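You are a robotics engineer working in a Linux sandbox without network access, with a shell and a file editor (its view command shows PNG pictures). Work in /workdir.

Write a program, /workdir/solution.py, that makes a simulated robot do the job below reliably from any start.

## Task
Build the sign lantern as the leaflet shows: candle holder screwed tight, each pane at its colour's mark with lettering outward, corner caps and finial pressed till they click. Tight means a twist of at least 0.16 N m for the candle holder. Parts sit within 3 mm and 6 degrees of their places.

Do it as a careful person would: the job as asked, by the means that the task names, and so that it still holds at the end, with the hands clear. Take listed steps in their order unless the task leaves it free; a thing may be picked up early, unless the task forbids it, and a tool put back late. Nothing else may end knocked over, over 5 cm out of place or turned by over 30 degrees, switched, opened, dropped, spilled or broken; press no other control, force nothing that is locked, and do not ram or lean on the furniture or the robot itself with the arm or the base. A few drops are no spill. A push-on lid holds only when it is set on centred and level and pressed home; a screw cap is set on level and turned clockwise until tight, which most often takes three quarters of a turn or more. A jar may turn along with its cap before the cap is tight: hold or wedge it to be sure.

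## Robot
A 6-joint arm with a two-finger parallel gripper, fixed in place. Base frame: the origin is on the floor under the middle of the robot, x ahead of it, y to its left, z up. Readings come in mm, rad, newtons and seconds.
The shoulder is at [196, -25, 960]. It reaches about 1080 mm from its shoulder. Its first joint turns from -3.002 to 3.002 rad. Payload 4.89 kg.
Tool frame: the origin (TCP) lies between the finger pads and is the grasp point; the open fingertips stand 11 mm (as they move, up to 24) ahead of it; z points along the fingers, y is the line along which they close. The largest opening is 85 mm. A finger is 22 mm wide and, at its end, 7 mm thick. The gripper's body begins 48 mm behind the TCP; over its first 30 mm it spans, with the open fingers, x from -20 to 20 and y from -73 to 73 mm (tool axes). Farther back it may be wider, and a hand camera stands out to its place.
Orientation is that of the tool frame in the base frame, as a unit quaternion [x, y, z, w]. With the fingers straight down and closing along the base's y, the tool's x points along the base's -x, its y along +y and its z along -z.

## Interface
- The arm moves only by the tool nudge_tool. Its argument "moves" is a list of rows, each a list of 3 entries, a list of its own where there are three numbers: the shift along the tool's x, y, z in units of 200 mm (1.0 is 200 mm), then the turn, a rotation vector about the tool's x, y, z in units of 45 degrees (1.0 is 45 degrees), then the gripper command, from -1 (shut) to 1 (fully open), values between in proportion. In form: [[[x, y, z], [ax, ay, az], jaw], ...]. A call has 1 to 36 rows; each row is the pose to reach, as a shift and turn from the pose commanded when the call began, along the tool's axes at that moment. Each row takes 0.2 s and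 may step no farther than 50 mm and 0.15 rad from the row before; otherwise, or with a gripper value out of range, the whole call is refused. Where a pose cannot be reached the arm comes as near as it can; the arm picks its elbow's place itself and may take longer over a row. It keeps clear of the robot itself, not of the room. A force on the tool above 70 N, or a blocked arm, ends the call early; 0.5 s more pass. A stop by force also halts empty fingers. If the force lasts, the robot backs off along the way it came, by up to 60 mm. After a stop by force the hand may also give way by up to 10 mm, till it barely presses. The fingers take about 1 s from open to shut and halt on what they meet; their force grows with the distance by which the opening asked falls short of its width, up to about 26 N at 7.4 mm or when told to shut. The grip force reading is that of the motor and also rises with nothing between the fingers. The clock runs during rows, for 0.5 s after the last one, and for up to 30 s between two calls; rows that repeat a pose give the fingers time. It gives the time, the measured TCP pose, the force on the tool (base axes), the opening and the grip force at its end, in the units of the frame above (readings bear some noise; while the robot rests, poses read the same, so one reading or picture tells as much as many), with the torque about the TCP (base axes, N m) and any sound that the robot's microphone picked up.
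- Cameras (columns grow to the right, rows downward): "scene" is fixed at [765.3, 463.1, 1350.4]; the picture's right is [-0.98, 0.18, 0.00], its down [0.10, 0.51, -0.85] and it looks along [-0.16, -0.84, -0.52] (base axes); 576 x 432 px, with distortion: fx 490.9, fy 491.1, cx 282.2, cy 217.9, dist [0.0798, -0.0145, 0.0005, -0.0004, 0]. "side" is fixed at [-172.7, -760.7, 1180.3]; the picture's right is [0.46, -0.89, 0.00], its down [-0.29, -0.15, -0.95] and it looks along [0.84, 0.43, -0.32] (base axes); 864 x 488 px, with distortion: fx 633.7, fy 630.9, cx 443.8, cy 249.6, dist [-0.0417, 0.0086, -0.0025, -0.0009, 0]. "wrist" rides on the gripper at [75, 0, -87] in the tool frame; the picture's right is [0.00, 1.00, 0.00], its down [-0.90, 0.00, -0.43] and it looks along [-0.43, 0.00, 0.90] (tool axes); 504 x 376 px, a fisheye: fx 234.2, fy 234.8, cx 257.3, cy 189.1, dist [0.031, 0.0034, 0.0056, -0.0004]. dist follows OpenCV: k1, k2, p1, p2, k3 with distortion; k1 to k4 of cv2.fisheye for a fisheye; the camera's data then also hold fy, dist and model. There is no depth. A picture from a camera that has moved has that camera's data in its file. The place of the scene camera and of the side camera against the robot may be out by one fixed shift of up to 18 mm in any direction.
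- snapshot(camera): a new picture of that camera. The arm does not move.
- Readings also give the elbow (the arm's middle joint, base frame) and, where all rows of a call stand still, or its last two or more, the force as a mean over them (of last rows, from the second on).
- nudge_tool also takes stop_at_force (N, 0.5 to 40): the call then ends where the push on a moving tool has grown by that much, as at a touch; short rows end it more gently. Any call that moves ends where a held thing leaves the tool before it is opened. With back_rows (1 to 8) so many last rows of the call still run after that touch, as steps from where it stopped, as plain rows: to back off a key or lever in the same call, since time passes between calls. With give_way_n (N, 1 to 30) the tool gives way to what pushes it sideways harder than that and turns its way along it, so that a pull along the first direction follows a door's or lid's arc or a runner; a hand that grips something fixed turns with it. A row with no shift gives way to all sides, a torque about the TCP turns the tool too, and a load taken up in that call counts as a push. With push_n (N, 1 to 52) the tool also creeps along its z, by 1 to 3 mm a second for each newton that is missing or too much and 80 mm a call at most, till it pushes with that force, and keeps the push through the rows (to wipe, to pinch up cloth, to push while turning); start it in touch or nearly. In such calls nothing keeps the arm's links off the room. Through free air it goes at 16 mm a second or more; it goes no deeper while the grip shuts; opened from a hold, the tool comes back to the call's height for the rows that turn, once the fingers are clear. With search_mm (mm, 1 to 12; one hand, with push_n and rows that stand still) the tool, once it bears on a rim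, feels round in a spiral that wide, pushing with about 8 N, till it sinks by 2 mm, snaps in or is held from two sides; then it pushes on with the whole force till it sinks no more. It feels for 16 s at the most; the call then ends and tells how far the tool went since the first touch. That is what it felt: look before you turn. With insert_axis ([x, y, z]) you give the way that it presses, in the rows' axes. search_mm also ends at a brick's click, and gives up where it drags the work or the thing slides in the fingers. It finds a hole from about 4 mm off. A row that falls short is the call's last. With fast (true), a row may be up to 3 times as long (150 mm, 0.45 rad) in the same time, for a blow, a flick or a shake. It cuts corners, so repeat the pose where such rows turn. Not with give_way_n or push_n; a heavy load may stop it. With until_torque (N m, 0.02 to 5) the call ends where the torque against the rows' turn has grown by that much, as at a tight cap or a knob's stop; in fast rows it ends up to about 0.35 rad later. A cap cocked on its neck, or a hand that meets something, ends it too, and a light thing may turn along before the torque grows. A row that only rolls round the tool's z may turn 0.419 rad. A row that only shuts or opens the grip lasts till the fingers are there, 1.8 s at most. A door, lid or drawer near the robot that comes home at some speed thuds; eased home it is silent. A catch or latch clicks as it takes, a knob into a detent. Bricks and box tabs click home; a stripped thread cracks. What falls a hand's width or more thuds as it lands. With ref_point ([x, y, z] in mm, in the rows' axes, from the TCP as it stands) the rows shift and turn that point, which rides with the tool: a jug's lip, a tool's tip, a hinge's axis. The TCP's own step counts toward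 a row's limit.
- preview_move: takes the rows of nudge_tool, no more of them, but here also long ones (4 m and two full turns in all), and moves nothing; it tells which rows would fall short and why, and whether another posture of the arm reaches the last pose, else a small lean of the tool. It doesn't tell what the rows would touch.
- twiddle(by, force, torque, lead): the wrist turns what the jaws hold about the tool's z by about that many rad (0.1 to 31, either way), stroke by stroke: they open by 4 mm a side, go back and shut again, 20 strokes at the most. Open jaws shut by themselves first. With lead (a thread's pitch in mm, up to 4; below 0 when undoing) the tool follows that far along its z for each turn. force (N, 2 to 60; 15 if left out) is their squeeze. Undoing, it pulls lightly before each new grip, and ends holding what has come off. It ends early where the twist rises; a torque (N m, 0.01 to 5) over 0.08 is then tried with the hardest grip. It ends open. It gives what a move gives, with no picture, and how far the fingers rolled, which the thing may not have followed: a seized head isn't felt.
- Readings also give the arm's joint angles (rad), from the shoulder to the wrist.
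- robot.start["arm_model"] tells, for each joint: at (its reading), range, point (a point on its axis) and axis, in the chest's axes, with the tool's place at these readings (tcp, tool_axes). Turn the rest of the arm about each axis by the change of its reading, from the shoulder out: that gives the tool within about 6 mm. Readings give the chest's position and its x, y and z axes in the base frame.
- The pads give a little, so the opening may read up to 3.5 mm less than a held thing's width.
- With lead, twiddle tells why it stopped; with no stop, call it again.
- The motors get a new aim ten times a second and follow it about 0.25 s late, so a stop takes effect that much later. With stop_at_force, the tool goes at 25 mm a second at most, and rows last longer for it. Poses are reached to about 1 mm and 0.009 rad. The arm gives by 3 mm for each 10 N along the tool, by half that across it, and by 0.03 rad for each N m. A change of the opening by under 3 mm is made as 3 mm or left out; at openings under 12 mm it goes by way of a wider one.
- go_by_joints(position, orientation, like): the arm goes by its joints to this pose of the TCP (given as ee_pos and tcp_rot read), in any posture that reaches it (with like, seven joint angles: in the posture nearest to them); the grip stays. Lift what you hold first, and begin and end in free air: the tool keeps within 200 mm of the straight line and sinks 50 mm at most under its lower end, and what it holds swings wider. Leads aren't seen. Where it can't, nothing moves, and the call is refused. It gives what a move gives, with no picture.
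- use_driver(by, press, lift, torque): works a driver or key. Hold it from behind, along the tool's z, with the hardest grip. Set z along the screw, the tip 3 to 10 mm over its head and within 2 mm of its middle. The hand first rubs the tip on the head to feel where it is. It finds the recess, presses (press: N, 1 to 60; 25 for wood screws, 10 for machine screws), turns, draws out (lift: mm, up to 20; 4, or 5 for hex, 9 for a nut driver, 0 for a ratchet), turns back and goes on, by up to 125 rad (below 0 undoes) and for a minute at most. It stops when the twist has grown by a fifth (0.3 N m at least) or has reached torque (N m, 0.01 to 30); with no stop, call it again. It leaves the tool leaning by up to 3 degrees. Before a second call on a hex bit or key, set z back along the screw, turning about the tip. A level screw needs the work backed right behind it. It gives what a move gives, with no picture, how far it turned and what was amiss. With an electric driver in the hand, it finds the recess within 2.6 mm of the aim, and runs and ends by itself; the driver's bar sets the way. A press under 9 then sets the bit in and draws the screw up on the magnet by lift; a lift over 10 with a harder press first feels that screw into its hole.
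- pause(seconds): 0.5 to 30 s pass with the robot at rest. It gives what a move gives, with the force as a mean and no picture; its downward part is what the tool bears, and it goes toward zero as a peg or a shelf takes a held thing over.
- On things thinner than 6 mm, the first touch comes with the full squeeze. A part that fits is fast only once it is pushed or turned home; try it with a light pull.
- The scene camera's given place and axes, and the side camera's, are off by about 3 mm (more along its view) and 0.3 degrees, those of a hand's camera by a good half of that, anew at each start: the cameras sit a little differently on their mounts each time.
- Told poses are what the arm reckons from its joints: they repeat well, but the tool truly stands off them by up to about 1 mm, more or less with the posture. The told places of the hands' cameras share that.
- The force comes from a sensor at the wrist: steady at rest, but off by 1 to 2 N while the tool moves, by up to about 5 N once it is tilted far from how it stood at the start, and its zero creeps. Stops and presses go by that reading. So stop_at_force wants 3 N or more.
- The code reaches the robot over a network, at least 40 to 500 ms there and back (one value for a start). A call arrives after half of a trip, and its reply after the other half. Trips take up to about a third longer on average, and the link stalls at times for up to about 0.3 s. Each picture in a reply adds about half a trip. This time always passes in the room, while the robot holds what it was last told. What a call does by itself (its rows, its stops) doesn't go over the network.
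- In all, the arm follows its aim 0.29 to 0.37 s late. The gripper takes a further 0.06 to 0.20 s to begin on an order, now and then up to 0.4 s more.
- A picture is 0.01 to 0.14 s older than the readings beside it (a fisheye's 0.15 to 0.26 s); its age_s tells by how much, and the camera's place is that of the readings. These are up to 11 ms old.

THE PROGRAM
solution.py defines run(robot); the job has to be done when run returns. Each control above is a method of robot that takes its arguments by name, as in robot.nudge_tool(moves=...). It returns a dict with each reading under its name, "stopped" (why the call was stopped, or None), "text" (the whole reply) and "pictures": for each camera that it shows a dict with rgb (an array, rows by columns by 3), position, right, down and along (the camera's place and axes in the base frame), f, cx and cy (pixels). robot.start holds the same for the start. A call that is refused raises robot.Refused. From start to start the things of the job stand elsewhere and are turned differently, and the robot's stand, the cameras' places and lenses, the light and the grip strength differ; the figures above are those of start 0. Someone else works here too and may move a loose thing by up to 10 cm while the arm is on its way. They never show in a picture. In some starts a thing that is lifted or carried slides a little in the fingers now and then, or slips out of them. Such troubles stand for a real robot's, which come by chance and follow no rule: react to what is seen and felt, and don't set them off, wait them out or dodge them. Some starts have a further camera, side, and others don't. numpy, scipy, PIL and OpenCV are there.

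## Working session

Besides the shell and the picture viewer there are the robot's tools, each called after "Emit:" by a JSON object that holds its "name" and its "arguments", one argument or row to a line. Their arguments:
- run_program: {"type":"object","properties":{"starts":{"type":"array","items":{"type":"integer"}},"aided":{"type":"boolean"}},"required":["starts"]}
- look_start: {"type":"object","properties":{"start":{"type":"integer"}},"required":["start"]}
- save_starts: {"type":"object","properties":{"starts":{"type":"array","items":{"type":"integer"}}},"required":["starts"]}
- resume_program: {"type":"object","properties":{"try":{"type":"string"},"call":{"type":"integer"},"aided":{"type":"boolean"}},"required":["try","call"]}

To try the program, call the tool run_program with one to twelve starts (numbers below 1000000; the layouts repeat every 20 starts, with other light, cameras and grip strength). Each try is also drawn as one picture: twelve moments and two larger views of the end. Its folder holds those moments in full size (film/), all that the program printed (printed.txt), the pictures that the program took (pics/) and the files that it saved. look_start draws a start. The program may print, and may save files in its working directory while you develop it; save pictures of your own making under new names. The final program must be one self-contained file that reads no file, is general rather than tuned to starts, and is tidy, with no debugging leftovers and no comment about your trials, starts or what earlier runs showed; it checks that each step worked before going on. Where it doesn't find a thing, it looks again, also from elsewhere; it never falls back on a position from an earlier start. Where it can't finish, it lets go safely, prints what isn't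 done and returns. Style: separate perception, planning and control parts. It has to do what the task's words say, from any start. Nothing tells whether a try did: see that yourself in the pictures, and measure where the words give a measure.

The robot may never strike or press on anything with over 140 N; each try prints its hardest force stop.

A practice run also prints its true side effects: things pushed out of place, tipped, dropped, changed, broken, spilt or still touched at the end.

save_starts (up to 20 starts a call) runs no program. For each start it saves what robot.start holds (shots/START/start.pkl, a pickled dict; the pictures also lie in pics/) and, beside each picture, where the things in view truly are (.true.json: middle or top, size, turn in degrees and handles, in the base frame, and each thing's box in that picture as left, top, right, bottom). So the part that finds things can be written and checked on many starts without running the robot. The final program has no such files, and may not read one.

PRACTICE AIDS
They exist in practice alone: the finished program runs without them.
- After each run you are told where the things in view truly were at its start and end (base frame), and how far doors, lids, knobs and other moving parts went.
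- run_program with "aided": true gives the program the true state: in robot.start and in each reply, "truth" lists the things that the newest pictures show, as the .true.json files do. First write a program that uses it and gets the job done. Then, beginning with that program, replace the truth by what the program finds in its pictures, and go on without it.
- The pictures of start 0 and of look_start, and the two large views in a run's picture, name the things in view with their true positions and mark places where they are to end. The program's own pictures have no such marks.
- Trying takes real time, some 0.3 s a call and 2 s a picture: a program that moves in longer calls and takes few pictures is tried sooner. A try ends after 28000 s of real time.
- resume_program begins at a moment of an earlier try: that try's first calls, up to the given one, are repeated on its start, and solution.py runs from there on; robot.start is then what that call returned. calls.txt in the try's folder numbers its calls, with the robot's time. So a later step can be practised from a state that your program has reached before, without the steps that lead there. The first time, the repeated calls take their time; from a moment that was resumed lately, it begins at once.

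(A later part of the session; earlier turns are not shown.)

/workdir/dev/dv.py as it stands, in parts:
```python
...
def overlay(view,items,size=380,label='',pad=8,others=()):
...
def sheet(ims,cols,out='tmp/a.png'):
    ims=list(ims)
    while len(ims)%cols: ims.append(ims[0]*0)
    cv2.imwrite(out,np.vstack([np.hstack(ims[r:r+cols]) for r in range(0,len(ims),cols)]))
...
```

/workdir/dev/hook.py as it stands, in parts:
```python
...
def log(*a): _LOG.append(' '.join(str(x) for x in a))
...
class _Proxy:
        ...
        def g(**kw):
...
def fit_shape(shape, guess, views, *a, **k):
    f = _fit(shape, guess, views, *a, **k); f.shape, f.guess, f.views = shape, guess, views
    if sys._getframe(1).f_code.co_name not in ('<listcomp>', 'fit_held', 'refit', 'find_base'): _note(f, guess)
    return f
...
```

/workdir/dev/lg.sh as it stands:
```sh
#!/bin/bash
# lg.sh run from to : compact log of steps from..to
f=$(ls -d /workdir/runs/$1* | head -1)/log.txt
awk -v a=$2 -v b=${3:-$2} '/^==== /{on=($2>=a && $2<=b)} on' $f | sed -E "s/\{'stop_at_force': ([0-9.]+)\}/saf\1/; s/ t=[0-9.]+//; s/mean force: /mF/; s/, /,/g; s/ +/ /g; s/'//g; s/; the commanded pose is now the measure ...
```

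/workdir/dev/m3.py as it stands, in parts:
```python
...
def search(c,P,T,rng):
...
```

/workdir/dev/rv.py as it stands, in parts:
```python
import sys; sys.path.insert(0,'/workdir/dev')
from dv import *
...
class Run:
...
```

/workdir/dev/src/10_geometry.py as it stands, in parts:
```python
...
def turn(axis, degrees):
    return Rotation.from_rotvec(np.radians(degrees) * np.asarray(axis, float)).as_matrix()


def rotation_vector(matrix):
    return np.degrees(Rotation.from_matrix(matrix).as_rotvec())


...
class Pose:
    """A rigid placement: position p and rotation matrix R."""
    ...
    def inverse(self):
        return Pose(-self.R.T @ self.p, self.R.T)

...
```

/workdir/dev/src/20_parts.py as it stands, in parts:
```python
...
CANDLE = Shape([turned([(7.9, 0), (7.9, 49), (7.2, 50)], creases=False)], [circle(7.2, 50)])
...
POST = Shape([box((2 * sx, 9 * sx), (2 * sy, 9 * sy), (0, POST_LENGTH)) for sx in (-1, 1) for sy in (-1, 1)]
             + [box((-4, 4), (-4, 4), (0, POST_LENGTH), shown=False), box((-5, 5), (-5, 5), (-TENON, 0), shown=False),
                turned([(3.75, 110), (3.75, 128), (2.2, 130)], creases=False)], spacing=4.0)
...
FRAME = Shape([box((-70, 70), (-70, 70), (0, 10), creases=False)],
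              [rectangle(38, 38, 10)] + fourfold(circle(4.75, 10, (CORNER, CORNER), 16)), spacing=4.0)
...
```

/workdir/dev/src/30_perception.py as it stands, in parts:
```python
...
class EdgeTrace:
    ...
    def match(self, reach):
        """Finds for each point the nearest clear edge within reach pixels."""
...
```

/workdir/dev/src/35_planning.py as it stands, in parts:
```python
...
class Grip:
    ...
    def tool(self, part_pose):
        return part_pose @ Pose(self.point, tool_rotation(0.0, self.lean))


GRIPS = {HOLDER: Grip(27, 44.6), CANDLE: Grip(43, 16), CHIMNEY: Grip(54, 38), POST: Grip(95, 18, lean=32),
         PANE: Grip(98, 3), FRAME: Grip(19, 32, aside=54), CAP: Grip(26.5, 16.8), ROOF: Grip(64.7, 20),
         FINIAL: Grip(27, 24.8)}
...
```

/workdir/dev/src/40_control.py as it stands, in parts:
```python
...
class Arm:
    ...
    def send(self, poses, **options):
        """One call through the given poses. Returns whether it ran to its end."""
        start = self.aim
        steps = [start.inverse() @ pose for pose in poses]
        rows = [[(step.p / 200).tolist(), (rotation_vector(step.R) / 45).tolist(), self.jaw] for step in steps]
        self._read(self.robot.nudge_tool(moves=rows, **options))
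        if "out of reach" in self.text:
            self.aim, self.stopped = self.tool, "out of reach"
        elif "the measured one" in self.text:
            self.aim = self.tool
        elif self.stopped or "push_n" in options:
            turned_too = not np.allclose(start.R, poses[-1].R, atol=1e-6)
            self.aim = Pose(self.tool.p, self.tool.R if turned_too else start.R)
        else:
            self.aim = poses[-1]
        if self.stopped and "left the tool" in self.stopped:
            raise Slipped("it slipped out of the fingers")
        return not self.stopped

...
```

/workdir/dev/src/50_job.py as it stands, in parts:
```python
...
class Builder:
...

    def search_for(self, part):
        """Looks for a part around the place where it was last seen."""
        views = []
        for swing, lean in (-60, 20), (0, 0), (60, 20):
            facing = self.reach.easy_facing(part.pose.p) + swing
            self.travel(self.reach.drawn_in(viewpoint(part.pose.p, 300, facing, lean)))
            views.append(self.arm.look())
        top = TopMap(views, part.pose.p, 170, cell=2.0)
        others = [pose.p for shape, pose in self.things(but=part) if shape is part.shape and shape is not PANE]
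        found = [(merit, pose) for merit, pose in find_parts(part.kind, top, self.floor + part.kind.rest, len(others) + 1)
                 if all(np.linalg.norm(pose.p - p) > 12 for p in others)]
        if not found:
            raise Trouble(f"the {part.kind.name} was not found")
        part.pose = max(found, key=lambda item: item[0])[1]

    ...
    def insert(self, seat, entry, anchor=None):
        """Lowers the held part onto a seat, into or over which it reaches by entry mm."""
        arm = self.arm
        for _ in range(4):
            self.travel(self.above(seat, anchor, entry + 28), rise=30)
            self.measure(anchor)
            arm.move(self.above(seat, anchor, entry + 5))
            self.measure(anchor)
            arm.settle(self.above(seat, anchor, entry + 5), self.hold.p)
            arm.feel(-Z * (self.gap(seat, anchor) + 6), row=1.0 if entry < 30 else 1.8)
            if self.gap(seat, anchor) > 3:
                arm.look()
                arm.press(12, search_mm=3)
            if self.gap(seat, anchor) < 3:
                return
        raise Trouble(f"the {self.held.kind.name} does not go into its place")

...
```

Emit:
{"name": "run_program", "arguments": {
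  "starts": [20,22,23,24,25,26]
}}

```text
start 20: the program ran to its end; ended at 536 s after 218 calls; force stops 0; side effects: sign pane yellow is still touched; picture: runs/015_start20/film.png
truly, at the start (base frame, mm): sign lantern base middle [658.0, -365.0, 751.0], turned -130.0 degrees; sign candle middle [522.0, -458.0, 759.0], turned -135.0 degrees; glass chimney middle [626.0, -562.0, 770.0], turned -135.0 degrees; lantern post middle [991.0, -216.0, 807.0], turned -138.0 degrees; lantern post middle [944.0, -258.0, 807.0], turned -138.0 degrees; lantern post middle [898.0, -299.0, 807.0], turned -138.0 degrees; lantern post middle [851.0, -340.0, 807.0], turned -138.0 degrees; green lantern pane middle [477.0, -615.0, 788.0], turned -135.0 degrees; orange lantern pane middle [537.0, -676.0, 788.0], turned -135.0 degrees; blue lantern pane middle [446.0, -584.0, 788.0], turned -135.0 degrees; yellow lantern pane middle [507.0, -645.0, 788.0], turned -135.0 degrees; lantern top frame middle [847.0, -127.0, 747.0], turned -138.0 degrees; lantern roof middle [424.0, -514.0, 765.0], turned -125.0 degrees; candle holder middle [569.0, -505.0, 747.0], turned -135.0 degrees; corner cap middle [712.0, -170.0, 743.0], turned -138.0 degrees; corner cap middle [747.0, -209.0, 743.0], turned -138.0 degrees
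truly, at the end (base frame, mm): sign lantern base middle [655.0, -363.0, 751.0], turned -130.0 degrees; sign candle middle [655.0, -363.0, 800.0], turned -116.0 degrees; glass chimney middle [656.0, -364.0, 811.0], turned -116.0 degrees; lantern post middle [744.0, -361.0, 767.0], turned -130.0 degrees; lantern post middle [577.0, -370.0, 816.0], turned -130.0 degrees; lantern post middle [649.0, -285.0, 816.0], turned 140.0 degrees; lantern post middle [661.0, -441.0, 816.0], turned 140.0 degrees; green lantern pane middle [477.0, -615.0, 788.0], turned -135.0 degrees; orange lantern pane middle [537.0, -675.0, 788.0], turned -135.0 degrees; blue lantern pane middle [446.0, -584.0, 788.0], turned -135.0 degrees; yellow lantern pane middle [691.0, -320.0, 830.0], turned 140.0 degrees; lantern top frame middle [847.0, -127.0, 747.0], turned -138.0 degrees; lantern roof middle [424.0, -514.0, 765.0], turned -125.0 degrees; candle holder middle [655.0, -363.0, 774.0], turned 12.0 degrees; corner cap middle [712.0, -170.0, 743.0], turned -138.0 degrees; corner cap middle [747.0, -209.0, 743.0], turned -138.0 degrees
FAILED in 8 yellow pane ))
    ~~~~~~~~~~~~~^^^^^^^^^^^^^^^^^^^^^
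  File "solution.py", line 1196, in slide_in
    raise Trouble("not seated")
<run_path>.Trouble: not seated

start 22: the program ran to its end; ended at 887 s after 434 calls; force stops 0; side effects: none; picture: runs/015_start22/film.png
truly, at the start (base frame, mm): sign lantern base middle [666.0, -292.0, 751.0], turned -49.0 degrees; sign candle middle [477.0, -352.0, 759.0], turned -133.0 degrees; glass chimney middle [585.0, -451.0, 770.0], turned -133.0 degrees; lantern post middle [956.0, -106.0, 807.0], turned -141.0 degrees; lantern post middle [908.0, -145.0, 807.0], turned -141.0 degrees; lantern post middle [860.0, -185.0, 807.0], turned -141.0 degrees; lantern post middle [812.0, -224.0, 807.0], turned -141.0 degrees; green lantern pane middle [438.0, -511.0, 788.0], turned -133.0 degrees; orange lantern pane middle [502.0, -569.0, 788.0], turned -133.0 degrees; blue lantern pane middle [407.0, -482.0, 788.0], turned -133.0 degrees; yellow lantern pane middle [470.0, -540.0, 788.0], turned -133.0 degrees; lantern top frame middle [816.0, -11.0, 747.0], turned -141.0 degrees; lantern roof middle [367.0, -401.0, 765.0], turned -168.0 degrees; candle holder middle [527.0, -397.0, 747.0], turned -133.0 degrees; corner cap middle [679.0, -50.0, 743.0], turned -141.0 degrees; corner cap middle [712.0, -90.0, 743.0], turned -141.0 degrees
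truly, at the end (base frame, mm): sign lantern base middle [665.0, -291.0, 751.0], turned -48.0 degrees; sign candle middle [664.0, -291.0, 800.0], turned -106.0 degrees; glass chimney middle [664.0, -291.0, 811.0], turned -27.0 degrees; lantern post middle [660.0, -369.0, 816.0], turned -138.0 degrees; lantern post middle [587.0, -287.0, 816.0], turned -138.0 degrees; lantern post middle [669.0, -213.0, 816.0], turned 134.0 degrees; lantern post middle [742.0, -296.0, 816.0], turned 133.0 degrees; green lantern pane middle [623.0, -328.0, 812.0], turned -49.0 degrees; orange lantern pane middle [701.0, -333.0, 812.0], turned 42.0 degrees; blue lantern pane middle [706.0, -255.0, 812.0], turned 132.0 degrees; yellow lantern pane middle [628.0, -250.0, 812.0], turned -138.0 degrees; lantern top frame middle [665.0, -291.0, 873.0], turned 132.0 degrees; lantern roof middle [665.0, -291.0, 902.0], turned -138.0 degrees; candle holder middle [665.0, -291.0, 774.0], turned 12.0 degrees; corner cap middle [660.0, -369.0, 888.0], turned -175.0 degrees; corner cap middle [587.0, -287.0, 888.0], turned -159.0 degrees

start 23: the program ran to its end; ended at 827 s after 409 calls; force stops 0; side effects: none; picture: runs/015_start23/film.png
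truly, at the start (base frame, mm): sign lantern base middle [607.0, -313.0, 751.0], turned -132.0 degrees; sign candle middle [451.0, -387.0, 759.0], turned -135.0 degrees; glass chimney middle [555.0, -491.0, 770.0], turned -135.0 degrees; lantern post middle [919.0, -130.0, 807.0], turned -135.0 degrees; lantern post middle [875.0, -174.0, 807.0], turned -135.0 degrees; lantern post middle [832.0, -218.0, 807.0], turned -135.0 degrees; lantern post middle [788.0, -262.0, 807.0], turned -135.0 degrees; green lantern pane middle [406.0, -544.0, 788.0], turned -135.0 degrees; orange lantern pane middle [466.0, -605.0, 788.0], turned -135.0 degrees; blue lantern pane middle [375.0, -514.0, 788.0], turned -135.0 degrees; yellow lantern pane middle [436.0, -575.0, 788.0], turned -135.0 degrees; lantern top frame middle [771.0, -49.0, 747.0], turned -135.0 degrees; lantern roof middle [310.0, -484.0, 765.0], turned -151.0 degrees; candle holder middle [499.0, -435.0, 747.0], turned -135.0 degrees; corner cap middle [639.0, -101.0, 743.0], turned -135.0 degrees; corner cap middle [675.0, -138.0, 743.0], turned -135.0 degrees
truly, at the end (base frame, mm): sign lantern base middle [607.0, -313.0, 751.0], turned -132.0 degrees; sign candle middle [607.0, -313.0, 800.0], turned -116.0 degrees; glass chimney middle [607.0, -312.0, 811.0], turned -117.0 degrees; lantern post middle [684.0, -308.0, 816.0], turned -133.0 degrees; lantern post middle [529.0, -317.0, 816.0], turned -131.0 degrees; lantern post middle [602.0, -235.0, 816.0], turned 138.0 degrees; lantern post middle [612.0, -390.0, 816.0], turned -132.0 degrees; green lantern pane middle [566.0, -276.0, 812.0], turned -131.0 degrees; orange lantern pane middle [570.0, -353.0, 812.0], turned -41.0 degrees; blue lantern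 pane middle [648.0, -349.0, 812.0], turned 49.0 degrees; yellow lantern pane middle [643.0, -271.0, 812.0], turned 139.0 degrees; lantern top frame middle [606.0, -313.0, 873.0], turned 139.0 degrees; lantern roof middle [606.0, -313.0, 902.0], turned -131.0 degrees; candle holder middle [607.0, -313.0, 774.0], turned 5.0 degrees; corner cap middle [684.0, -308.0, 888.0], turned -146.0 degrees; corner cap middle [602.0, -235.0, 888.0], turned -146.0 degrees

start 24: the program ran to its end; ended at 557 s after 228 calls; force stops 0; side effects: sign post is still touched; picture: runs/015_start24/film.png
truly, at the start (base frame, mm): sign lantern base middle [459.0, -368.0, 751.0], turned 125.0 degrees; sign candle middle [300.0, -474.0, 759.0], turned -133.0 degrees; glass chimney middle [408.0, -574.0, 770.0], turned -133.0 degrees; lantern post middle [774.0, -203.0, 807.0], turned -136.0 degrees; lantern post middle [729.0, -245.0, 807.0], turned -136.0 degrees; lantern post middle [684.0, -288.0, 807.0], turned -136.0 degrees; lantern post middle [639.0, -331.0, 807.0], turned -136.0 degrees; green lantern pane middle [261.0, -632.0, 788.0], turned -133.0 degrees; orange lantern pane middle [324.0, -691.0, 788.0], turned -133.0 degrees; blue lantern pane middle [229.0, -603.0, 788.0], turned -133.0 degrees; yellow lantern pane middle [293.0, -662.0, 788.0], turned -133.0 degrees; lantern top frame middle [627.0, -119.0, 747.0], turned -136.0 degrees; lantern roof middle [205.0, -510.0, 765.0], turned 38.0 degrees; candle holder middle [349.0, -519.0, 747.0], turned -133.0 degrees; corner cap middle [494.0, -168.0, 743.0], turned -136.0 degrees; corner cap middle [530.0, -205.0, 743.0], turned -136.0 degrees
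truly, at the end (base frame, mm): sign lantern base middle [460.0, -368.0, 751.0], turned 125.0 degrees; sign candle middle [459.0, -368.0, 800.0], turned -114.0 degrees; glass chimney middle [459.0, -368.0, 811.0], turned -114.0 degrees; lantern post middle [381.0, -354.0, 826.0], turned -147.0 degrees; lantern post middle [474.0, -291.0, 816.0], turned 125.0 degrees; lantern post middle [446.0, -444.0, 816.0], turned 124.0 degrees; lantern post middle [536.0, -381.0, 816.0], turned 124.0 degrees; green lantern pane middle [261.0, -632.0, 788.0], turned -133.0 degrees; orange lantern pane middle [324.0, -691.0, 788.0], turned -133.0 degrees; blue lantern pane middle [229.0, -603.0, 788.0], turned -133.0 degrees; yellow lantern pane middle [293.0, -662.0, 788.0], turned -133.0 degrees; lantern top frame middle [627.0, -119.0, 747.0], turned -136.0 degrees; lantern roof middle [205.0, -510.0, 765.0], turned 38.0 degrees; candle holder middle [460.0, -368.0, 774.0], turned 6.0 degrees; corner cap middle [494.0, -168.0, 743.0], turned -136.0 degrees; corner cap middle [530.0, -205.0, 743.0], turned -136.0 degrees
FAILED in 7 post ne 1171, in insert
    raise Trouble(f"the {self.held.kind.name} does not go into its place")
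<run_path>.Trouble: the post does not go into its place

start 25: the program ran to its end; ended at 836 s after 408 calls; force stops 0; side effects: none; picture: runs/015_start25/film.png
truly, at the start (base frame, mm): sign lantern base middle [569.0, -272.0, 751.0], turned -132.0 degrees; sign candle middle [409.0, -358.0, 759.0], turned -135.0 degrees; glass chimney middle [512.0, -463.0, 770.0], turned -135.0 degrees; lantern post middle [887.0, -88.0, 807.0], turned -131.0 degrees; lantern post middle [847.0, -135.0, 807.0], turned -131.0 degrees; lantern post middle [806.0, -182.0, 807.0], turned -131.0 degrees; lantern post middle [766.0, -229.0, 807.0], turned -131.0 degrees; green lantern pane middle [362.0, -515.0, 788.0], turned -135.0 degrees; orange lantern pane middle [423.0, -576.0, 788.0], turned -135.0 degrees; blue lantern pane middle [332.0, -484.0, 788.0], turned -135.0 degrees; yellow lantern pane middle [393.0, -545.0, 788.0], turned -135.0 degrees; lantern top frame middle [734.0, -18.0, 747.0], turned -131.0 degrees; lantern roof middle [275.0, -426.0, 765.0], turned -135.0 degrees; candle holder middle [456.0, -406.0, 747.0], turned -135.0 degrees; corner cap middle [605.0, -79.0, 743.0], turned -131.0 degrees; corner cap middle [645.0, -113.0, 743.0], turned -131.0 degrees
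truly, at the end (base frame, mm): sign lantern base middle [569.0, -272.0, 751.0], turned -132.0 degrees; sign candle middle [569.0, -271.0, 800.0], turned -117.0 degrees; glass chimney middle [569.0, -272.0, 811.0], turned -117.0 degrees; lantern post middle [574.0, -349.0, 816.0], turned -131.0 degrees; lantern post middle [564.0, -193.0, 816.0], turned -41.0 degrees; lantern post middle [491.0, -276.0, 816.0], turned -132.0 degrees; lantern post middle [647.0, -267.0, 816.0], turned 139.0 degrees; green lantern pane middle [527.0, -235.0, 812.0], turned -131.0 degrees; orange lantern pane middle [533.0, -313.0, 812.0], turned -42.0 degrees; blue lantern pane middle [610.0, -308.0, 812.0], turned 48.0 degrees; yellow lantern pane middle [606.0, -230.0, 812.0], turned 138.0 degrees; lantern top frame middle [569.0, -272.0, 873.0], turned 139.0 degrees; lantern roof middle [570.0, -272.0, 902.0], turned -132.0 degrees; candle holder middle [569.0, -272.0, 774.0], turned 6.0 degrees; corner cap middle [647.0, -267.0, 888.0], turned -142.0 degrees; corner cap middle [491.0, -276.0, 888.0], turned -141.0 degrees

start 26: the program ran to its end; ended at 635 s after 286 calls; force stops 0; side effects: sign pane orange is still touched; picture: runs/015_start26/film.png
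truly, at the start (base frame, mm): sign lantern base middle [591.0, -232.0, 751.0], turned -135.0 degrees; sign candle middle [433.0, -324.0, 759.0], turned -131.0 degrees; glass chimney middle [544.0, -420.0, 770.0], turned -131.0 degrees; lantern post middle [914.0, -82.0, 807.0], turned -142.0 degrees; lantern post middle [865.0, -119.0, 807.0], turned -142.0 degrees; lantern post middle [816.0, -157.0, 807.0], turned -142.0 degrees; lantern post middle [767.0, -195.0, 807.0], turned -142.0 degrees; green lantern pane middle [400.0, -484.0, 788.0], turned -131.0 degrees; orange lantern pane middle [465.0, -540.0, 788.0], turned -131.0 degrees; blue lantern pane middle [367.0, -456.0, 788.0], turned -131.0 degrees; yellow lantern pane middle [432.0, -512.0, 788.0], turned -131.0 degrees; lantern top frame middle [777.0, 18.0, 747.0], turned -142.0 degrees; lantern roof middle [325.0, -385.0, 765.0], turned -106.0 degrees; candle holder middle [484.0, -368.0, 747.0], turned -131.0 degrees; corner cap middle [639.0, -16.0, 743.0], turned -142.0 degrees; corner cap middle [671.0, -58.0, 743.0], turned -142.0 degrees
truly, at the end (base frame, mm): sign lantern base middle [591.0, -232.0, 751.0], turned -135.0 degrees; sign candle middle [591.0, -231.0, 800.0], turned -115.0 degrees; glass chimney middle [592.0, -232.0, 811.0], turned -112.0 degrees; lantern post middle [592.0, -309.0, 816.0], turned -135.0 degrees; lantern post middle [513.0, -232.0, 816.0], turned -135.0 degrees; lantern post middle [591.0, -154.0, 816.0], turned 135.0 degrees; lantern post middle [669.0, -231.0, 816.0], turned 135.0 degrees; green lantern pane middle [399.0, -484.0, 788.0], turned -131.0 degrees; orange lantern pane middle [552.0, -270.0, 812.0], turned -45.0 degrees; blue lantern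 pane middle [630.0, -270.0, 812.0], turned 46.0 degrees; yellow lantern pane middle [630.0, -193.0, 812.0], turned 135.0 degrees; lantern top frame middle [777.0, 18.0, 747.0], turned -142.0 degrees; lantern roof middle [324.0, -384.0, 765.0], turned -106.0 degrees; candle holder middle [591.0, -232.0, 774.0], turned 16.0 degrees; corner cap middle [639.0, -16.0, 743.0], turned -142.0 degrees; corner cap middle [671.0, -58.0, 743.0], turned -142.0 degrees
FAILED in 10 orange pane ))
    ~~~~~~~~~~~~~^^^^^^^^^^^^^^^^^^^^^
  File "solution.py", line 1196, in slide_in
    raise Trouble("not seated")
<run_path>.Trouble: not seated
```

```bash
cd /workdir; cat > dev/an.py <<'E'
"""an.py RUNPREFIX : the odd things in the logs"""
import sys,glob,re
for f in sorted(glob.glob(f'/workdir/runs/{sys.argv[1]}*/log.txt')):
    print('##',f.split('/')[-2]); step=''; out={}; who=''
    for l in open(f):
        l=l.rstrip()
        if l.startswith('===='): step=l[5:]; continue
        n=re.match(r'#(\d+)',l); 
        if n: call=n.group(1)
        add=lambda s: out.setdefault(step,[]).append(f'#{call} {s}')
        if ' LOOK ' in l: who=l.split()[3]; look=l.split()[2]
        if step.startswith('0 '): continue
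        if 'search_for' in l and 'LOOK' in l: add('searchlook')
        m=re.search(r'fit (\w+) .*sup ([\d.]+)/(\d+) d=\[(.*?)\]',l)
        if m:
            d=[float(x) for x in m.group(4).split(',')]
            if max(map(abs,d))>(3 if 'take' in who else 2) or (float(m.group(2))<.5 and int(m.group(3))>12): add(f'{who.split(".")[-1]}[{look}] {m.group(1)} s{m.group(2)}/{m.group(3)} d{[round(x,1) for x in d]}'.replace(', ',','))
        if 'search_mm' in l: add('SEARCH '+''.join(re.findall(r'touch: (\[.*?\])',l)).replace(', ',','))
        h=re.search(r'heard: ([^|]*)',l)
        if h and not ('snap' in h.group(1) and ('cap' in step or 'finial' in step)): add('heard '+h.group(1))
        s=re.search(r'stopped[^:]*: (.*)',l)
        if s and not re.match(r'force|the torque grew|it sank',s.group(1)): add('STOP '+s.group(1)[:90])
        if 'out of reach' in l or 'REFUSED' in l or 'Trouble' in l or l.startswith('NOTE'): add(l[-110:])
    for k,v in out.items(): print(' ',k,':',' ; '.join(v)[:int(sys.argv[2]) if len(sys.argv)>2 else 700])
E
python dev/an.py 015
```

```text
## 015_start20
  1 candle holder : #44 SEARCH [-2.8,1.8,-0.3] ; #81 let_go[19] HOLDER s0.47/180 d[-1.5,0.8,-1.0]
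  2 candle : #93 measure[23] BASE s0.97/204 d[-3.0,1.7,0.0] ; #95 measure[24] CANDLE s0.53/82 d[0.0,-0.0,-7.8]
  4 post : #127 measure[35] POST s0.44/98 d[0.0,0.0,-1.7] ; #129 measure[36] POST s0.45/100 d[0.0,-0.0,-8.5] ; #134 SEARCH [3.1,0.0,-5.7] ; #136 measure[38] POST s0.28/102 d[0.0,-0.0,-11.1] ; #138 measure[39] POST s0.30/98 d[0.0,0.0,-5.2] ; #143 SEARCH [4.6,1.0,-20.9] ; #146 let_go[41] POST s0.22/145 d[-0.8,1.3,0.0]
  8 yellow pane : #217     raise Trouble("not seated") ; #217 <run_path>.Trouble: not seated
## 015_start22
  1 candle holder : #40 SEARCH [-1.4,1.5,-0.2]
  3 chimney : #107 look_over[26] CHIMNEY s0.04/140 d[-4.8,0.9,0.0] ; #109 searchlook ; #111 searchlook ; #113 searchlook
  5 post : #168 SEARCH [0.8,-1.2,-14.9] ; #171 let_go[48] POST s0.82/147 d[2.2,-2.6,-1.5]
  12 top frame : #318 measure[96] FRAME s0.67/202 d[0.0,-0.0,-5.8]
  15 corner cap : #372 measure[114] POST_PIN s0.48/27 d[-0.1,-0.1,0.0]
  18 finial : #425 measure[132] FINIAL s0.38/68 d[0.0,0.0,-0.6]
## 015_start23
  14 corner cap : #337 let_go[104] CAP s0.90/54 d[-1.1,0.3,2.5]
## 015_start24
  1 candle holder : #42 SEARCH [0.0,0.0,0.0]
  2 candle : #105 measure[23] CANDLE s0.48/75 d[0.0,-0.0,-1.4] ; #107 measure[24] CANDLE s0.49/75 d[0.0,-0.0,-1.3] ; #112 let_go[25] CANDLE s0.84/98 d[0.3,-0.7,-2.4]
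  3 chimney : #124 measure[30] CHIMNEY s0.46/103 d[-0.0,-0.0,0.1]
  4 post : #149 SEARCH [2.2,-1.2,-14.9]
  6 post : #178 measure[48] POST s0.48/84 d[0.0,-0.0,0.0] ; #180 measure[49] POST s0.49/85 d[0.0,-0.0,-1.6]
  7 post : #196 measure[54] POST s0.31/84 d[-0.0,0.0,-0.5] ; #198 measure[55] POST s0.37/84 d[0.0,-0.0,-0.1] ; #205 SEARCH [0.6,-2.2,-0.7] ; #207 measure[57] POST s0.31/102 d[-0.0,-0.0,-10.2] ; #209 measure[58] POST s0.30/84 d[0.0,0.0,0.5] ; #212 SEARCH [-2.4,1.1,-0.9] ; #214 measure[60] POST s0.28/102 d[0.0,0.0,-10.7] ; #216 measure[61] POST s0.36/84 d[0.0,0.0,-0.1] ; #220 SEARCH [-2.3,1.3,-1.2] ; #222 measure[63] POST s0.30/86 d[0.0,-0.0,-1.7] ; #224 measure[64] POST s0.29/84 d[-0.0,0.0,-0.5] ; #227 SEARCH [-1.8,-0.8,-1.2] ; #227     raise Trouble(f"the {self.held.kind.name} does not go into its place") ; #227 <run_path>.Trouble: the post does not go into its place
## 015_start25
  6 post : #172 SEARCH [1.6,-1.6,-15.0]
  18 finial : #402 measure[128] FINIAL s0.48/67 d[0.0,-0.0,0.6]
## 015_start26
  3 chimney : #118 try_to_take[26] CHIMNEY s0.07/142 d[0.3,0.5,0.0] ; #121 searchlook ; #123 searchlook ; #125 searchlook
  10 orange pane : #285     raise Trouble("not seated") ; #285 <run_path>.Trouble: not seated
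```

```bash
cd /workdir; W=250 dev/lg.sh 015_start20 1 1 | sed -n 8,36p; W=250 dev/lg.sh 015_start20 4 4;  W=200 dev/lg.sh 015_start26 10 10 | tail -32 | head -24
```

```text
 fit HOLDER [ 569.6 -505.7 733.5] yaw 135.0 tilt 0.0 sup 0.92/182 d=[0.27,-0.51,0.0] r=[ 0. 0. -0.]
 fit HOLDER [ 569.6 -505.6 733.5] yaw 135.0 tilt 0.0 sup 0.84/361 d=[0.22,-0.4,0.0] r=[ 0. 0. -0.]
#32 settle.move n=5 p=[569.3,-505.5,760.2] r=135.1/-0.2,0.2 F=[-0.4,0.2,0.3] T=[-0.01,-0.06,0.01] w=63.2/0.0 
#33 take.work_fingers n=3 p=[569.2,-505.9,760.3] r=135.1/-0.0,0.3 F=[-0.1,0.5,0.1] T=[-0.09,-0.01,0.01] w=44.5/29.4 mF[0.02,0.45,0.32]
#34 LOOK 15 fit_holder.take.take [ 569.2 -505.7 760.6]
#35 travel.move n=30 p=[658.5,-365.0,827.1] r=-86.4/-0.2,-0.3 F=[-0.1,0.2,-1.0] T=[-0.04,-0.04,0.01] w=44.5/28.7 
#36 LOOK 16 fit_holder.insert.measure [ 658.4 -364.9 827.1]
 fit HOLDER [ 658.4 -364.8 798.8] yaw -86.6 tilt 0.1 sup 0.51/165 d=[-0.0,-0.0,-1.26] r=[0. 0. 0.]
 fit BASE [ 658.3 -364.6 757.5] yaw -40.5 tilt 0.0 sup 0.95/172 d=[0.4,0.08,0.0] r=[0. 0. 0.]
#37 insert.move n=5 p=[659.0,-364.2,804.0] r=-86.5/-0.2,-0.3 F=[-0.1,-0.4,-0.6] T=[0.05,-0.02,0.01] w=44.5/29.2 
#38 LOOK 17 fit_holder.insert.measure [ 659. -364.5 804. ]
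 fit HOLDER [ 659. -364.3 775.7] yaw -86.6 tilt 0.1 sup 0.54/165 d=[-0.0,-0.0,-1.3] r=[-0. -0. -0.]
 fit BASE [ 658.3 -364.8 757.5] yaw -40.5 tilt 0.0 sup 0.99/197 d=[-0.03,-0.19,0.0] r=[0. 0. 0.]
#39 settle.move n=5 p=[657.7,-364.8,803.6] r=-86.5/-0.2,-0.3 F=[0.0,-0.4,-0.6] T=[0.06,0.0,0.02] w=44.5/29.0 
#40 settle.move n=5 p=[657.7,-364.8,803.6] r=-86.5/-0.2,-0.3 F=[-0.1,-0.2,-0.5] T=[0.04,-0.01,0.01] w=44.5/29.1 
#41 settle.move n=5 p=[658.9,-364.5,803.8] r=-86.5/-0.2,-0.3 F=[-0.1,0.0,-0.6] T=[0.0,-0.02,0.0] w=44.5/29.5 
#42 insert.feel n=19 saf4.0 p=[658.6,-364.5,795.6] r=-86.5/-0.2,-0.3 F=[0.4,-0.2,-1.2] T=[0.04,0.04,0.0] w=44.5/29.1 stopped in row 12: force
#43 LOOK 18 run.fit_holder.insert [ 658.5 -364.7 795.7]
#44 insert.press n=6 {push_n: 12,insert_axis: [-0.0,-0.0,1.0],search_mm: 3} p=[655.2,-362.8,790.2] r=-86.1/0.3,-0.4 F=[2.7,-3.0,9.8] T=[0.06,0.13,-0.02] w=44.5/30.1 mF[0.04,-0.54,6.02] | the tool went since the first touch: [-2.8,1.8,-0.3]
#45 fit_holder.twist n=1 p=[655.2,-362.8,790.2] r=-86.1/0.2,-0.5 F=[2.6,-3.0,9.6] T=[0.05,0.11,-0.02] w=44.5/29.5 mF[2.78,-3.03,9.59]
#46 fit_holder.twist n=1 p=[655.2,-362.8,790.2] r=-86.1/0.2,-0.5 F=[3.1,-3.3,9.2] T=[0.05,0.18,-0.02] w=44.5/29.8 mF[2.75,-2.9,9.58]
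#47 fit_holder.twist n=1 p=[655.2,-362.8,790.2] r=-86.1/0.2,-0.5 F=[3.2,-3.2,9.6] T=[0.05,0.2,-0.01] w=44.5/29.1 mF[2.71,-2.83,9.56]
#48 fit_holder.move n=5 p=[655.2,-362.8,790.2] r=-86.1/0.3,-0.6 F=[0.6,-0.9,18.1] T=[0.03,0.17,0.0] w=44.5/30.3 
#49 fit_holder.roll n=30 {until_torque: 0.14} p=[655.2,-362.9,788.4] r=4.0/0.6,-0.7 F=[-0.2,-3.8,15.6] T=[-0.04,0.12,0.05] w=44.5/28.7 
#50 fit_holder.move n=5 p=[655.2,-362.9,788.4] r=4.0/0.6,-0.7 F=[1.5,-5.7,7.1] T=[-0.08,0.03,0.05] w=44.5/29.7 
#51 fit_holder.work_fingers n=3 p=[655.2,-362.9,788.4] r=4.0/0.6,-0.7 F=[0.1,0.0,0.2] T=[0.02,0.01,0.01] w=60.5/0.1 mF[0.06,0.05,0.26]
#52 fit_holder.move n=22 p=[654.3,-361.0,783.9] r=161.9/0.6,0.2 F=[0.6,0.5,-0.2] T=[-0.06,0.07,0.01] w=60.5/0.1 
#53 fit_holder.move n=17 p=[654.4,-361.1,783.9] r=-86.1/0.3,-0.2 F=[0.5,0.2,0.3] T=[-0.02,0.06,0.01] w=60.5/0.1 
#54 fit_holder.work_fingers n=3 p=[655.1,-361.0,784.2] r=-86.1/0.4,-0.2 F=[3.2,-0.4,-0.1] T=[-0.1,-0.02,0.02] w=44.5/29.1 mF[2.51,0.0,-0.02]
==== 4 post
#118 travel.move n=17 p=[963.2,-183.3,907.3] r=131.6/20.5,-23.4 F=[-1.4,1.5,-0.5] T=[-0.21,-0.21,0.0] w=36.0/0.0 
#119 LOOK 32 take.take.look_over [ 962.9 -183.2 907. ]
 fit POST [ 990.2 -216.4 749.5] yaw 128.7 tilt 0.0 sup 0.91/148 d=[-0.83,0.36,0.0] r=[ 0. 0. -2.3]
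#120 take.move n=9 p=[972.8,-196.5,887.2] r=131.6/20.5,-23.4 F=[-1.0,1.6,-0.8] T=[-0.24,-0.18,-0.02] w=36.0/0.0 
#121 take.feel n=11 saf8.0 p=[990.5,-216.3,844.7] r=131.6/20.5,-23.4 F=[-0.5,0.9,-0.5] T=[-0.13,-0.1,-0.01] w=36.0/0.0 
#122 LOOK 33 put_on.take.take [ 990.4 -216.3 844.9]
 fit POST [ 990.5 -216.9 749.5] yaw 129.2 tilt 0.0 sup 0.81/133 d=[0.31,-0.53,0.0] r=[ 0. 0. -1.8]
 fit POST [ 990.4 -216.7 749.5] yaw 129.1 tilt 0.0 sup 0.86/279 d=[0.17,-0.27,0.0] r=[ 0. 0. -1.9]
#123 settle.move n=5 p=[990.5,-216.2,844.7] r=131.1/20.3,-23.6 F=[-1.1,1.4,-0.5] T=[-0.2,-0.17,-0.01] w=36.0/0.1 
#124 take.work_fingers n=3 p=[990.5,-216.2,844.8] r=131.1/20.3,-23.6 F=[-1.2,1.5,-0.4] T=[-0.2,-0.2,-0.01] w=18.0/29.7 mF[-1.19,1.42,-0.44]
#125 LOOK 34 put_on.take.take [ 990.6 -216.3 844.8]
#126 travel.move n=28 p=[734.7,-359.7,896.7] r=140.0/23.8,-20.0 F=[-1.1,1.8,-0.4] T=[-0.22,-0.15,-0.05] w=18.0/29.7 
#127 LOOK 35 put_on.insert.measure [ 734.5 -359.5 896.6]
 fit POST [ 734.3 -359.8 799.6] yaw 139.9 tilt 0.2 sup 0.44/98 d=[0.0,0.0,-1.68] r=[0. 0. 0.]
 fit BASE [ 655.4 -362.2 757.5] yaw -40.7 tilt 0.0 sup 0.97/157 d=[0.07,0.94,0.0] r=[ 0. 0. -0.]
#128 insert.move n=5 p=[732.7,-356.7,881.5] r=139.9/24.1,-20.7 F=[-1.6,1.9,14.9] T=[-0.33,-0.07,-0.1] w=18.0/29.5 
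#129 LOOK 36 put_on.insert.measure [ 732.5 -356.4 881.8]
 fit POST [ 733.1 -357.7 778. ] yaw 139.8 tilt 0.7 sup 0.45/100 d=[0.0,-0.01,-8.49] r=[0. 0. 0.]
 fit BASE [ 655.5 -362.5 757.5] yaw -40.6 tilt 0.0 sup 0.91/166 d=[0.11,-0.31,0.0] r=[0. 0. 0.1]
#130 settle.move n=5 p=[732.5,-356.7,877.5] r=139.9/24.4,-20.2 F=[-2.7,2.6,21.6] T=[-0.31,-0.08,-0.1] w=18.0/30.0 
#131 settle.move n=5 p=[732.4,-355.9,872.5] r=139.8/24.0,-20.1 F=[-3.2,3.3,22.5] T=[-0.29,-0.11,-0.09] w=18.0/29.8 
#132 insert.feel n=26 saf4.0 p=[732.9,-355.6,872.6] r=139.8/23.7,-20.2 F=[-0.3,1.6,2.0] T=[-0.33,-0.25,-0.08] w=18.0/29.8 stopped in row 4: force
#133 LOOK 37 fit_post.put_on.insert [ 732.6 -355.5 872.3]
#134 insert.press n=6 {push_n: 12,insert_axis: [0.52,-0.0,0.86],search_mm: 3} p=[735.2,-355.4,867.0] r=140.5/23.5,-19.4 F=[0.6,0.8,-1.0] T=[-0.39,-0.29,-0.08] w=18.0/29.8 mF[-1.07,1.84,6.64] | the tool went since the first touch: [3.1,0.0,-5.7]
#135 travel.move n=13 p=[733.1,-356.8,896.5] r=140.9/24.0,-19.4 F=[-0.9,1.5,-0.7] T=[-0.21,-0.14,-0.06] w=18.0/29.7 
#136 LOOK 38 put_on.insert.measure [ 732.6 -356.7 896.5]
 fit POST [ 732.3 -356.3 790.1] yaw 140.8 tilt 0.4 sup 0.28/102 d=[0.0,-0.0,-11.1] r=[-0. -0. 0.]
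 fit BASE [ 655.2 -362.3 757.5] yaw -40.6 tilt 0.0 sup 0.98/162 d=[-0.23,0.2,0.0] r=[ 0. 0. -0.]
#137 insert.move n=5 p=[733.0,-356.5,874.0] r=140.9/24.1,-19.7 F=[-0.6,1.2,0.1] T=[-0.13,-0.06,-0.03] w=18.0/30.0 
#138 LOOK 39 put_on.insert.measure [ 732.6 -356.7 873.8]
 fit POST [ 732.5 -357. 773.3] yaw 140.8 tilt 0.1 sup 0.30/98 d=[0.0,0.0,-5.2] r=[-0. -0. -0.]
 fit BASE [ 655. -362.7 757.5] yaw -40.6 tilt 0.0 sup 0.92/158 d=[-0.19,-0.35,0.0] r=[0. 0. 0.]
#139 settle.move n=5 p=[733.2,-356.2,873.8] r=139.6/23.7,-20.2 F=[-1.0,1.7,-0.6] T=[-0.24,-0.14,-0.05] w=18.0/29.7 
#140 settle.move n=5 p=[732.2,-356.0,873.6] r=139.6/23.7,-20.2 F=[-0.9,1.4,-0.9] T=[-0.2,-0.17,-0.03] w=18.0/29.4 
#141 insert.feel n=27 saf4.0 p=[732.8,-357.1,858.3] r=139.7/23.9,-20.3 F=[0.1,1.4,0.9] T=[-0.32,-0.17,-0.1] w=18.0/30.0 stopped in row 18: force
#142 LOOK 40 fit_post.put_on.insert [ 732.5 -356.6 858.3]
#143 insert.press n=6 {push_n: 12,insert_axis: [0.53,0.0,0.85],search_mm: 3} p=[736.5,-355.6,837.0] r=139.9/25.8,-21.5 F=[-0.9,1.8,0.5] T=[-0.24,-0.12,-0.08] w=18.0/29.9 mF[-1.15,1.47,5.93] | the tool went since the first touch: [4.6,1.0,-20.9] | sto
#144 let_go.work_fingers n=3 p=[737.7,-355.9,837.3] r=139.9/25.8,-21.5 F=[-0.6,1.6,-0.7] T=[-0.22,-0.13,-0.07] w=32.0/0.0 mF[-0.64,1.68,-0.57]
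#145 let_go.move n=6 p=[713.2,-336.1,881.8] r=139.9/25.8,-21.5 F=[-0.8,1.5,-1.3] T=[-0.24,-0.18,-0.06] w=32.0/0.0 
#146 LOOK 41 fit_post.put_on.let_go [ 713.1 -335.8 882.1]
 fit POST [ 731.8 -355.4 757.6] yaw 137.6 tilt 0.0 sup 0.22/145 d=[-0.83,1.26,0.04] r=[ 0. 0. -1.8]
 step took 147s
#270 travel.move n=6 p=[463.7,-540.1,905.5] r=50.6/-0.1,-0.0 F=[0.5,-0.6,0.4] T=[0.11,0.06,0.0] w=20.8/0.0 
#271 take.move n=5 p=[463.7,-540.4,880.1] r=50.6/-0.1,-0.0 F=[0.5,-0.3,0.1] T=[0.07,0.09,0.04] w=20.8/0.1 
#272 take.feel n=10 saf8.0 p=[463.9,-540.3,830.1] r=50.6/-0.1,-0.0 F=[0.9,-0.6,0.6] T=[0.1,0.15,0.02] w=20.8/0.1 
#273 LOOK 78 fit_pane.take.take [ 464.2 -540.4 830.2]
 fit PANE [ 465.7 -539.9 732.8] yaw 49.7 tilt 1.4 sup 0.89/138 d=[0.45,0.8,-0.0] r=[ 0. 0. -0.1]
 fit PANE [ 465.3 -540.7 732.8] yaw 49.8 tilt 1.4 sup 0.88/454 d=[-0.01,0.04,-0.0] r=[-0. -0. -0.]
#274 settle.move n=5 p=[463.4,-539.5,830.3] r=49.7/-0.1,-0.0 F=[0.1,-0.4,-0.1] T=[0.09,0.04,0.02] w=20.8/0.0 
#275 take.work_fingers n=3 p=[463.8,-539.8,830.3] r=49.6/0.1,-0.3 F=[1.5,-1.5,0.0] T=[-0.05,-0.12,-0.06] w=2.9/38.8 mF[0.89,-1.22,-0.1]
#276 LOOK 79 fit_pane.take.take [ 464.2 -539.9 830.4]
#277 travel.move n=27 p=[548.1,-270.7,1012.1] r=136.5/0.1,-0.0 F=[0.7,-1.0,-1.3] T=[0.14,0.1,0.02] w=2.9/38.8 
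#278 LOOK 80 fit_pane.slide_in.measure [ 548. -270.5 1012.2]
 fit BASE [ 590.3 -231.9 756.8] yaw -44.7 tilt 0.0 sup 0.77/79 d=[-0.25,-0.02,0.0] r=[ 0. 0. -0.3]
#279 settle.move n=5 p=[551.2,-270.5,1011.8] r=135.3/0.1,-0.0 F=[-0.5,-0.2,-0.7] T=[0.05,-0.06,0.0] w=2.9/39.1 
#280 slide_in.feel n=29 saf3.0 p=[552.1,-270.7,968.6] r=135.3/0.1,-0.0 F=[-0.1,-0.3,-0.5] T=[0.04,0.0,0.01] w=2.9/38.8 
#281 LOOK 81 fit_pane.slide_in.measure [ 551.9 -270.3 968.7]
 fit BASE [ 590.8 -231.6 756.8] yaw -44.7 tilt 0.0 sup 0.76/82 d=[0.46,0.31,0.0] r=[ 0. 0. -0.]
#282 LOOK 82 run.fit_pane.slide_in [ 551.9 -270.3 968.8]
#283 slide_in.move n=1 p=[552.1,-270.7,968.7] r=135.3/0.1,-0.0 F=[-0.2,-0.3,-0.6] T=[0.05,-0.02,0.02] w=2.9/38.4 mF[0.05,-0.53,-0.59]
#284 slide_in.feel n=12 saf3.0 p=[551.8,-270.4,957.0] r=135.3/0.1,-0.0 F=[0.3,0.0,0.1] T=[0.02,0.06,0.02] w=2.9/38.9 
#285 slide_in.feel n=34 saf6.0 p=[552.4,-271.1,879.1] r=135.3/0.1,-0.0 F=[-0.2,-0.4,0.8] T=[0.07,-0.04,0.01] w=2.9/38.6 stopped in row 27: force
Traceback (most recent call last):
 File "solution.py",line 1365,in run
 log(f==== {k} {name}); t = time.time(); step()
 ~~~~^^
```

```bash
cd /workdir; python - <<'E'
import sys; sys.path.insert(0,'/workdir/dev')
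from rv import *
ims=[]
for d,ks in (('015_start20',(34,35,36,37,38,40)),('015_start24',(53,54,55,56,57,58))):
    r=Run(d)
    for k in ks:
        v=r[k]; im=cv2.resize(v.image[90:330,170:340,::-1],None,fx=1.5,fy=1.5,interpolation=cv2.INTER_CUBIC); im=(255*(np.clip(im,0,255)/255)**.6).astype(np.uint8)
        cv2.putText(im,str(k),(3,14),0,.5,(255,0,255),2); ims.append(im)
sheet(ims,6)
E
```

```text
(no output)
```

View /workdir/tmp/a.png

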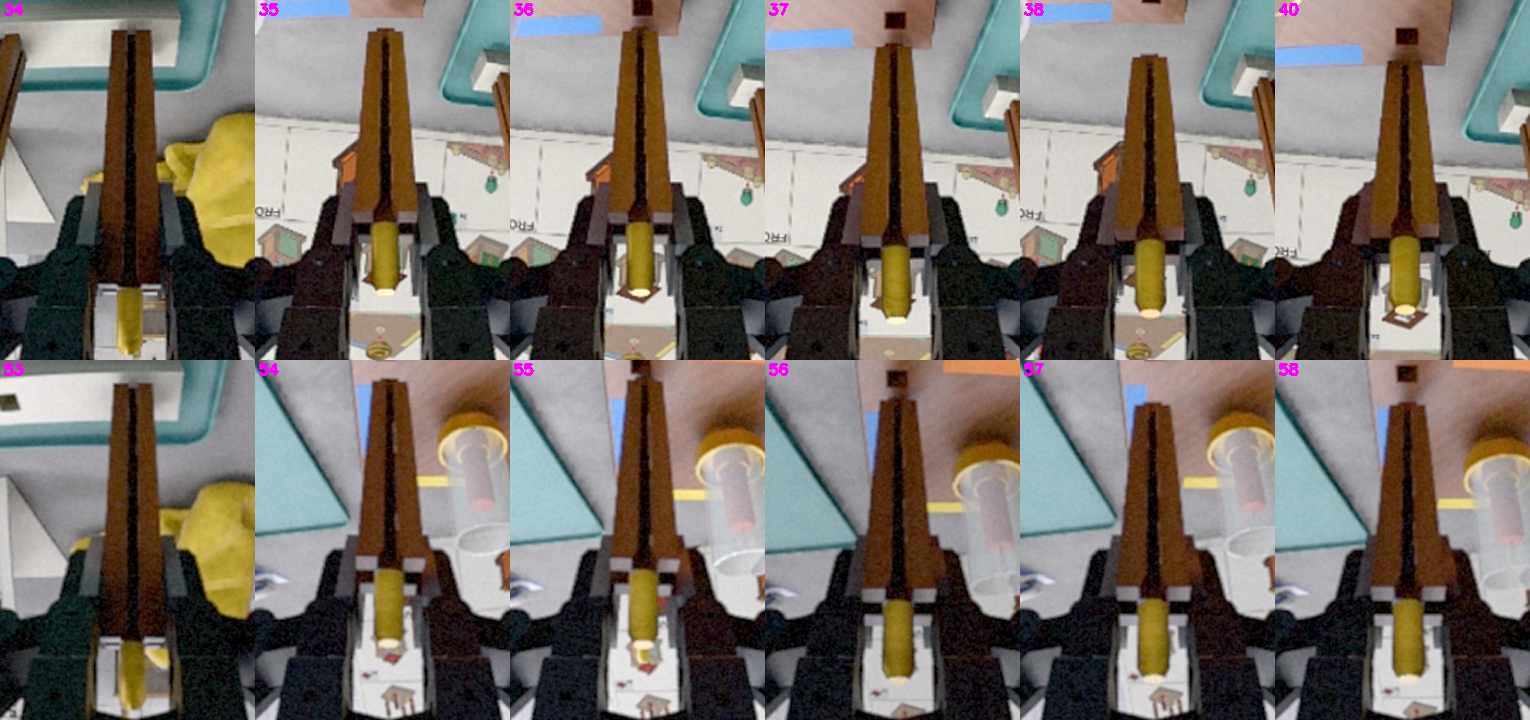

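```bash
cd /workdir; cat > dev/h1.py <<'E'
import sys; sys.path.insert(0,'/workdir/dev')
from rv import *
def probe(r,k,shape,ims):
    v=r[k]; g=GRIPS[shape]; hold=g.tool(Pose()).inverse(); best=[]
    for s in range(0,32,3):
      for dx in (-12,-6,0,6):
        for pitch in (-5,0,5):
            guess=v.tool@Pose([dx,0,s],turn(Y,pitch))@hold
            f=fit_shape(shape,guess,[v],(6,0,6,0,4,0),reaches=(3,2,1.2),pivot=v.tool@Pose([dx,0,s]))
            d=v.tool.inverse()@f.pose@hold.inverse(); best.append((f.support,d,f.pose))
    best.sort(key=lambda b:-b[0])
    print(k,[(round(b[0],2),b[1].p.round(1).tolist(),rotation_vector(b[1].R)[1].round(1)) for b in best[:3]])
    ims.append(overlay(v,[(shape,best[0][2])],300,str(k)))
ims=[]
r=Run('015_start20')
for k in (34,35,37): probe(r,k,POST,ims)
probe(r,24,CANDLE,ims)
r=Run('015_start24')
for k in (53,54,55,57): probe(r,k,POST,ims)
r=Run('015_start22'); probe(r,96,FRAME,ims); probe(r,97,FRAME,ims)
sheet(ims,5)
E
python dev/h1.py
```

```text
34 [(0.77, [-4.5, -0.0, 4.3], np.float64(3.3)), (0.77, [-4.9, -0.0, 4.7], np.float64(3.6)), (0.76, [-4.3, 0.0, 4.2], np.float64(3.2))]
35 [(0.57, [7.6, -0.0, 16.5], np.float64(-6.8)), (0.55, [-10.8, -0.0, -1.3], np.float64(5.5)), (0.55, [10.7, -0.0, 16.9], np.float64(-9.2))]
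37 [(0.43, [7.0, -0.0, 1.2], np.float64(-5.5)), (0.42, [11.2, -0.0, 6.0], np.float64(-2.7)), (0.41, [11.1, -0.0, 6.7], np.float64(-0.2))]
24 [(0.73, [-2.3, 0.0, 3.7], np.float64(5.1)), (0.72, [-1.8, 0.0, 3.2], np.float64(4.6)), (0.7, [-0.8, 0.0, 2.1], np.float64(5.8))]
53 [(0.73, [-5.1, -0.0, 4.5], np.float64(4.1)), (0.72, [-0.5, 0.0, -0.6], np.float64(-1.8)), (0.72, [-4.5, -0.0, 3.9], np.float64(3.6))]
54 [(0.42, [13.6, 0.0, -7.6], np.float64(-8.8)), (0.41, [10.5, -0.0, 2.5], np.float64(-1.5)), (0.4, [11.9, 0.0, 1.3], np.float64(-3.8))]
55 [(0.49, [10.5, -0.0, -1.2], np.float64(-4.0)), (0.48, [11.3, -0.0, -1.9], np.float64(-7.1)), (0.46, [5.4, -0.0, -5.6], np.float64(-0.3))]
57 [(0.53, [6.6, -0.0, -8.9], np.float64(-14.0)), (0.45, [5.2, 0.0, -4.7], np.float64(-11.5)), (0.44, [-1.9, -0.0, 8.4], np.float64(-6.6))]
96 [(0.8, [-0.6, 0.0, 5.9], np.float64(0.2)), (0.8, [-0.6, 0.0, 5.9], np.float64(0.2)), (0.79, [-0.6, 0.0, 5.9], np.float64(0.2))]
97 [(0.82, [-0.6, -0.0, 5.9], np.float64(0.1)), (0.81, [-0.6, 0.0, 5.9], np.float64(0.1)), (0.81, [-0.6, 0.0, 5.9], np.float64(0.1))]
```

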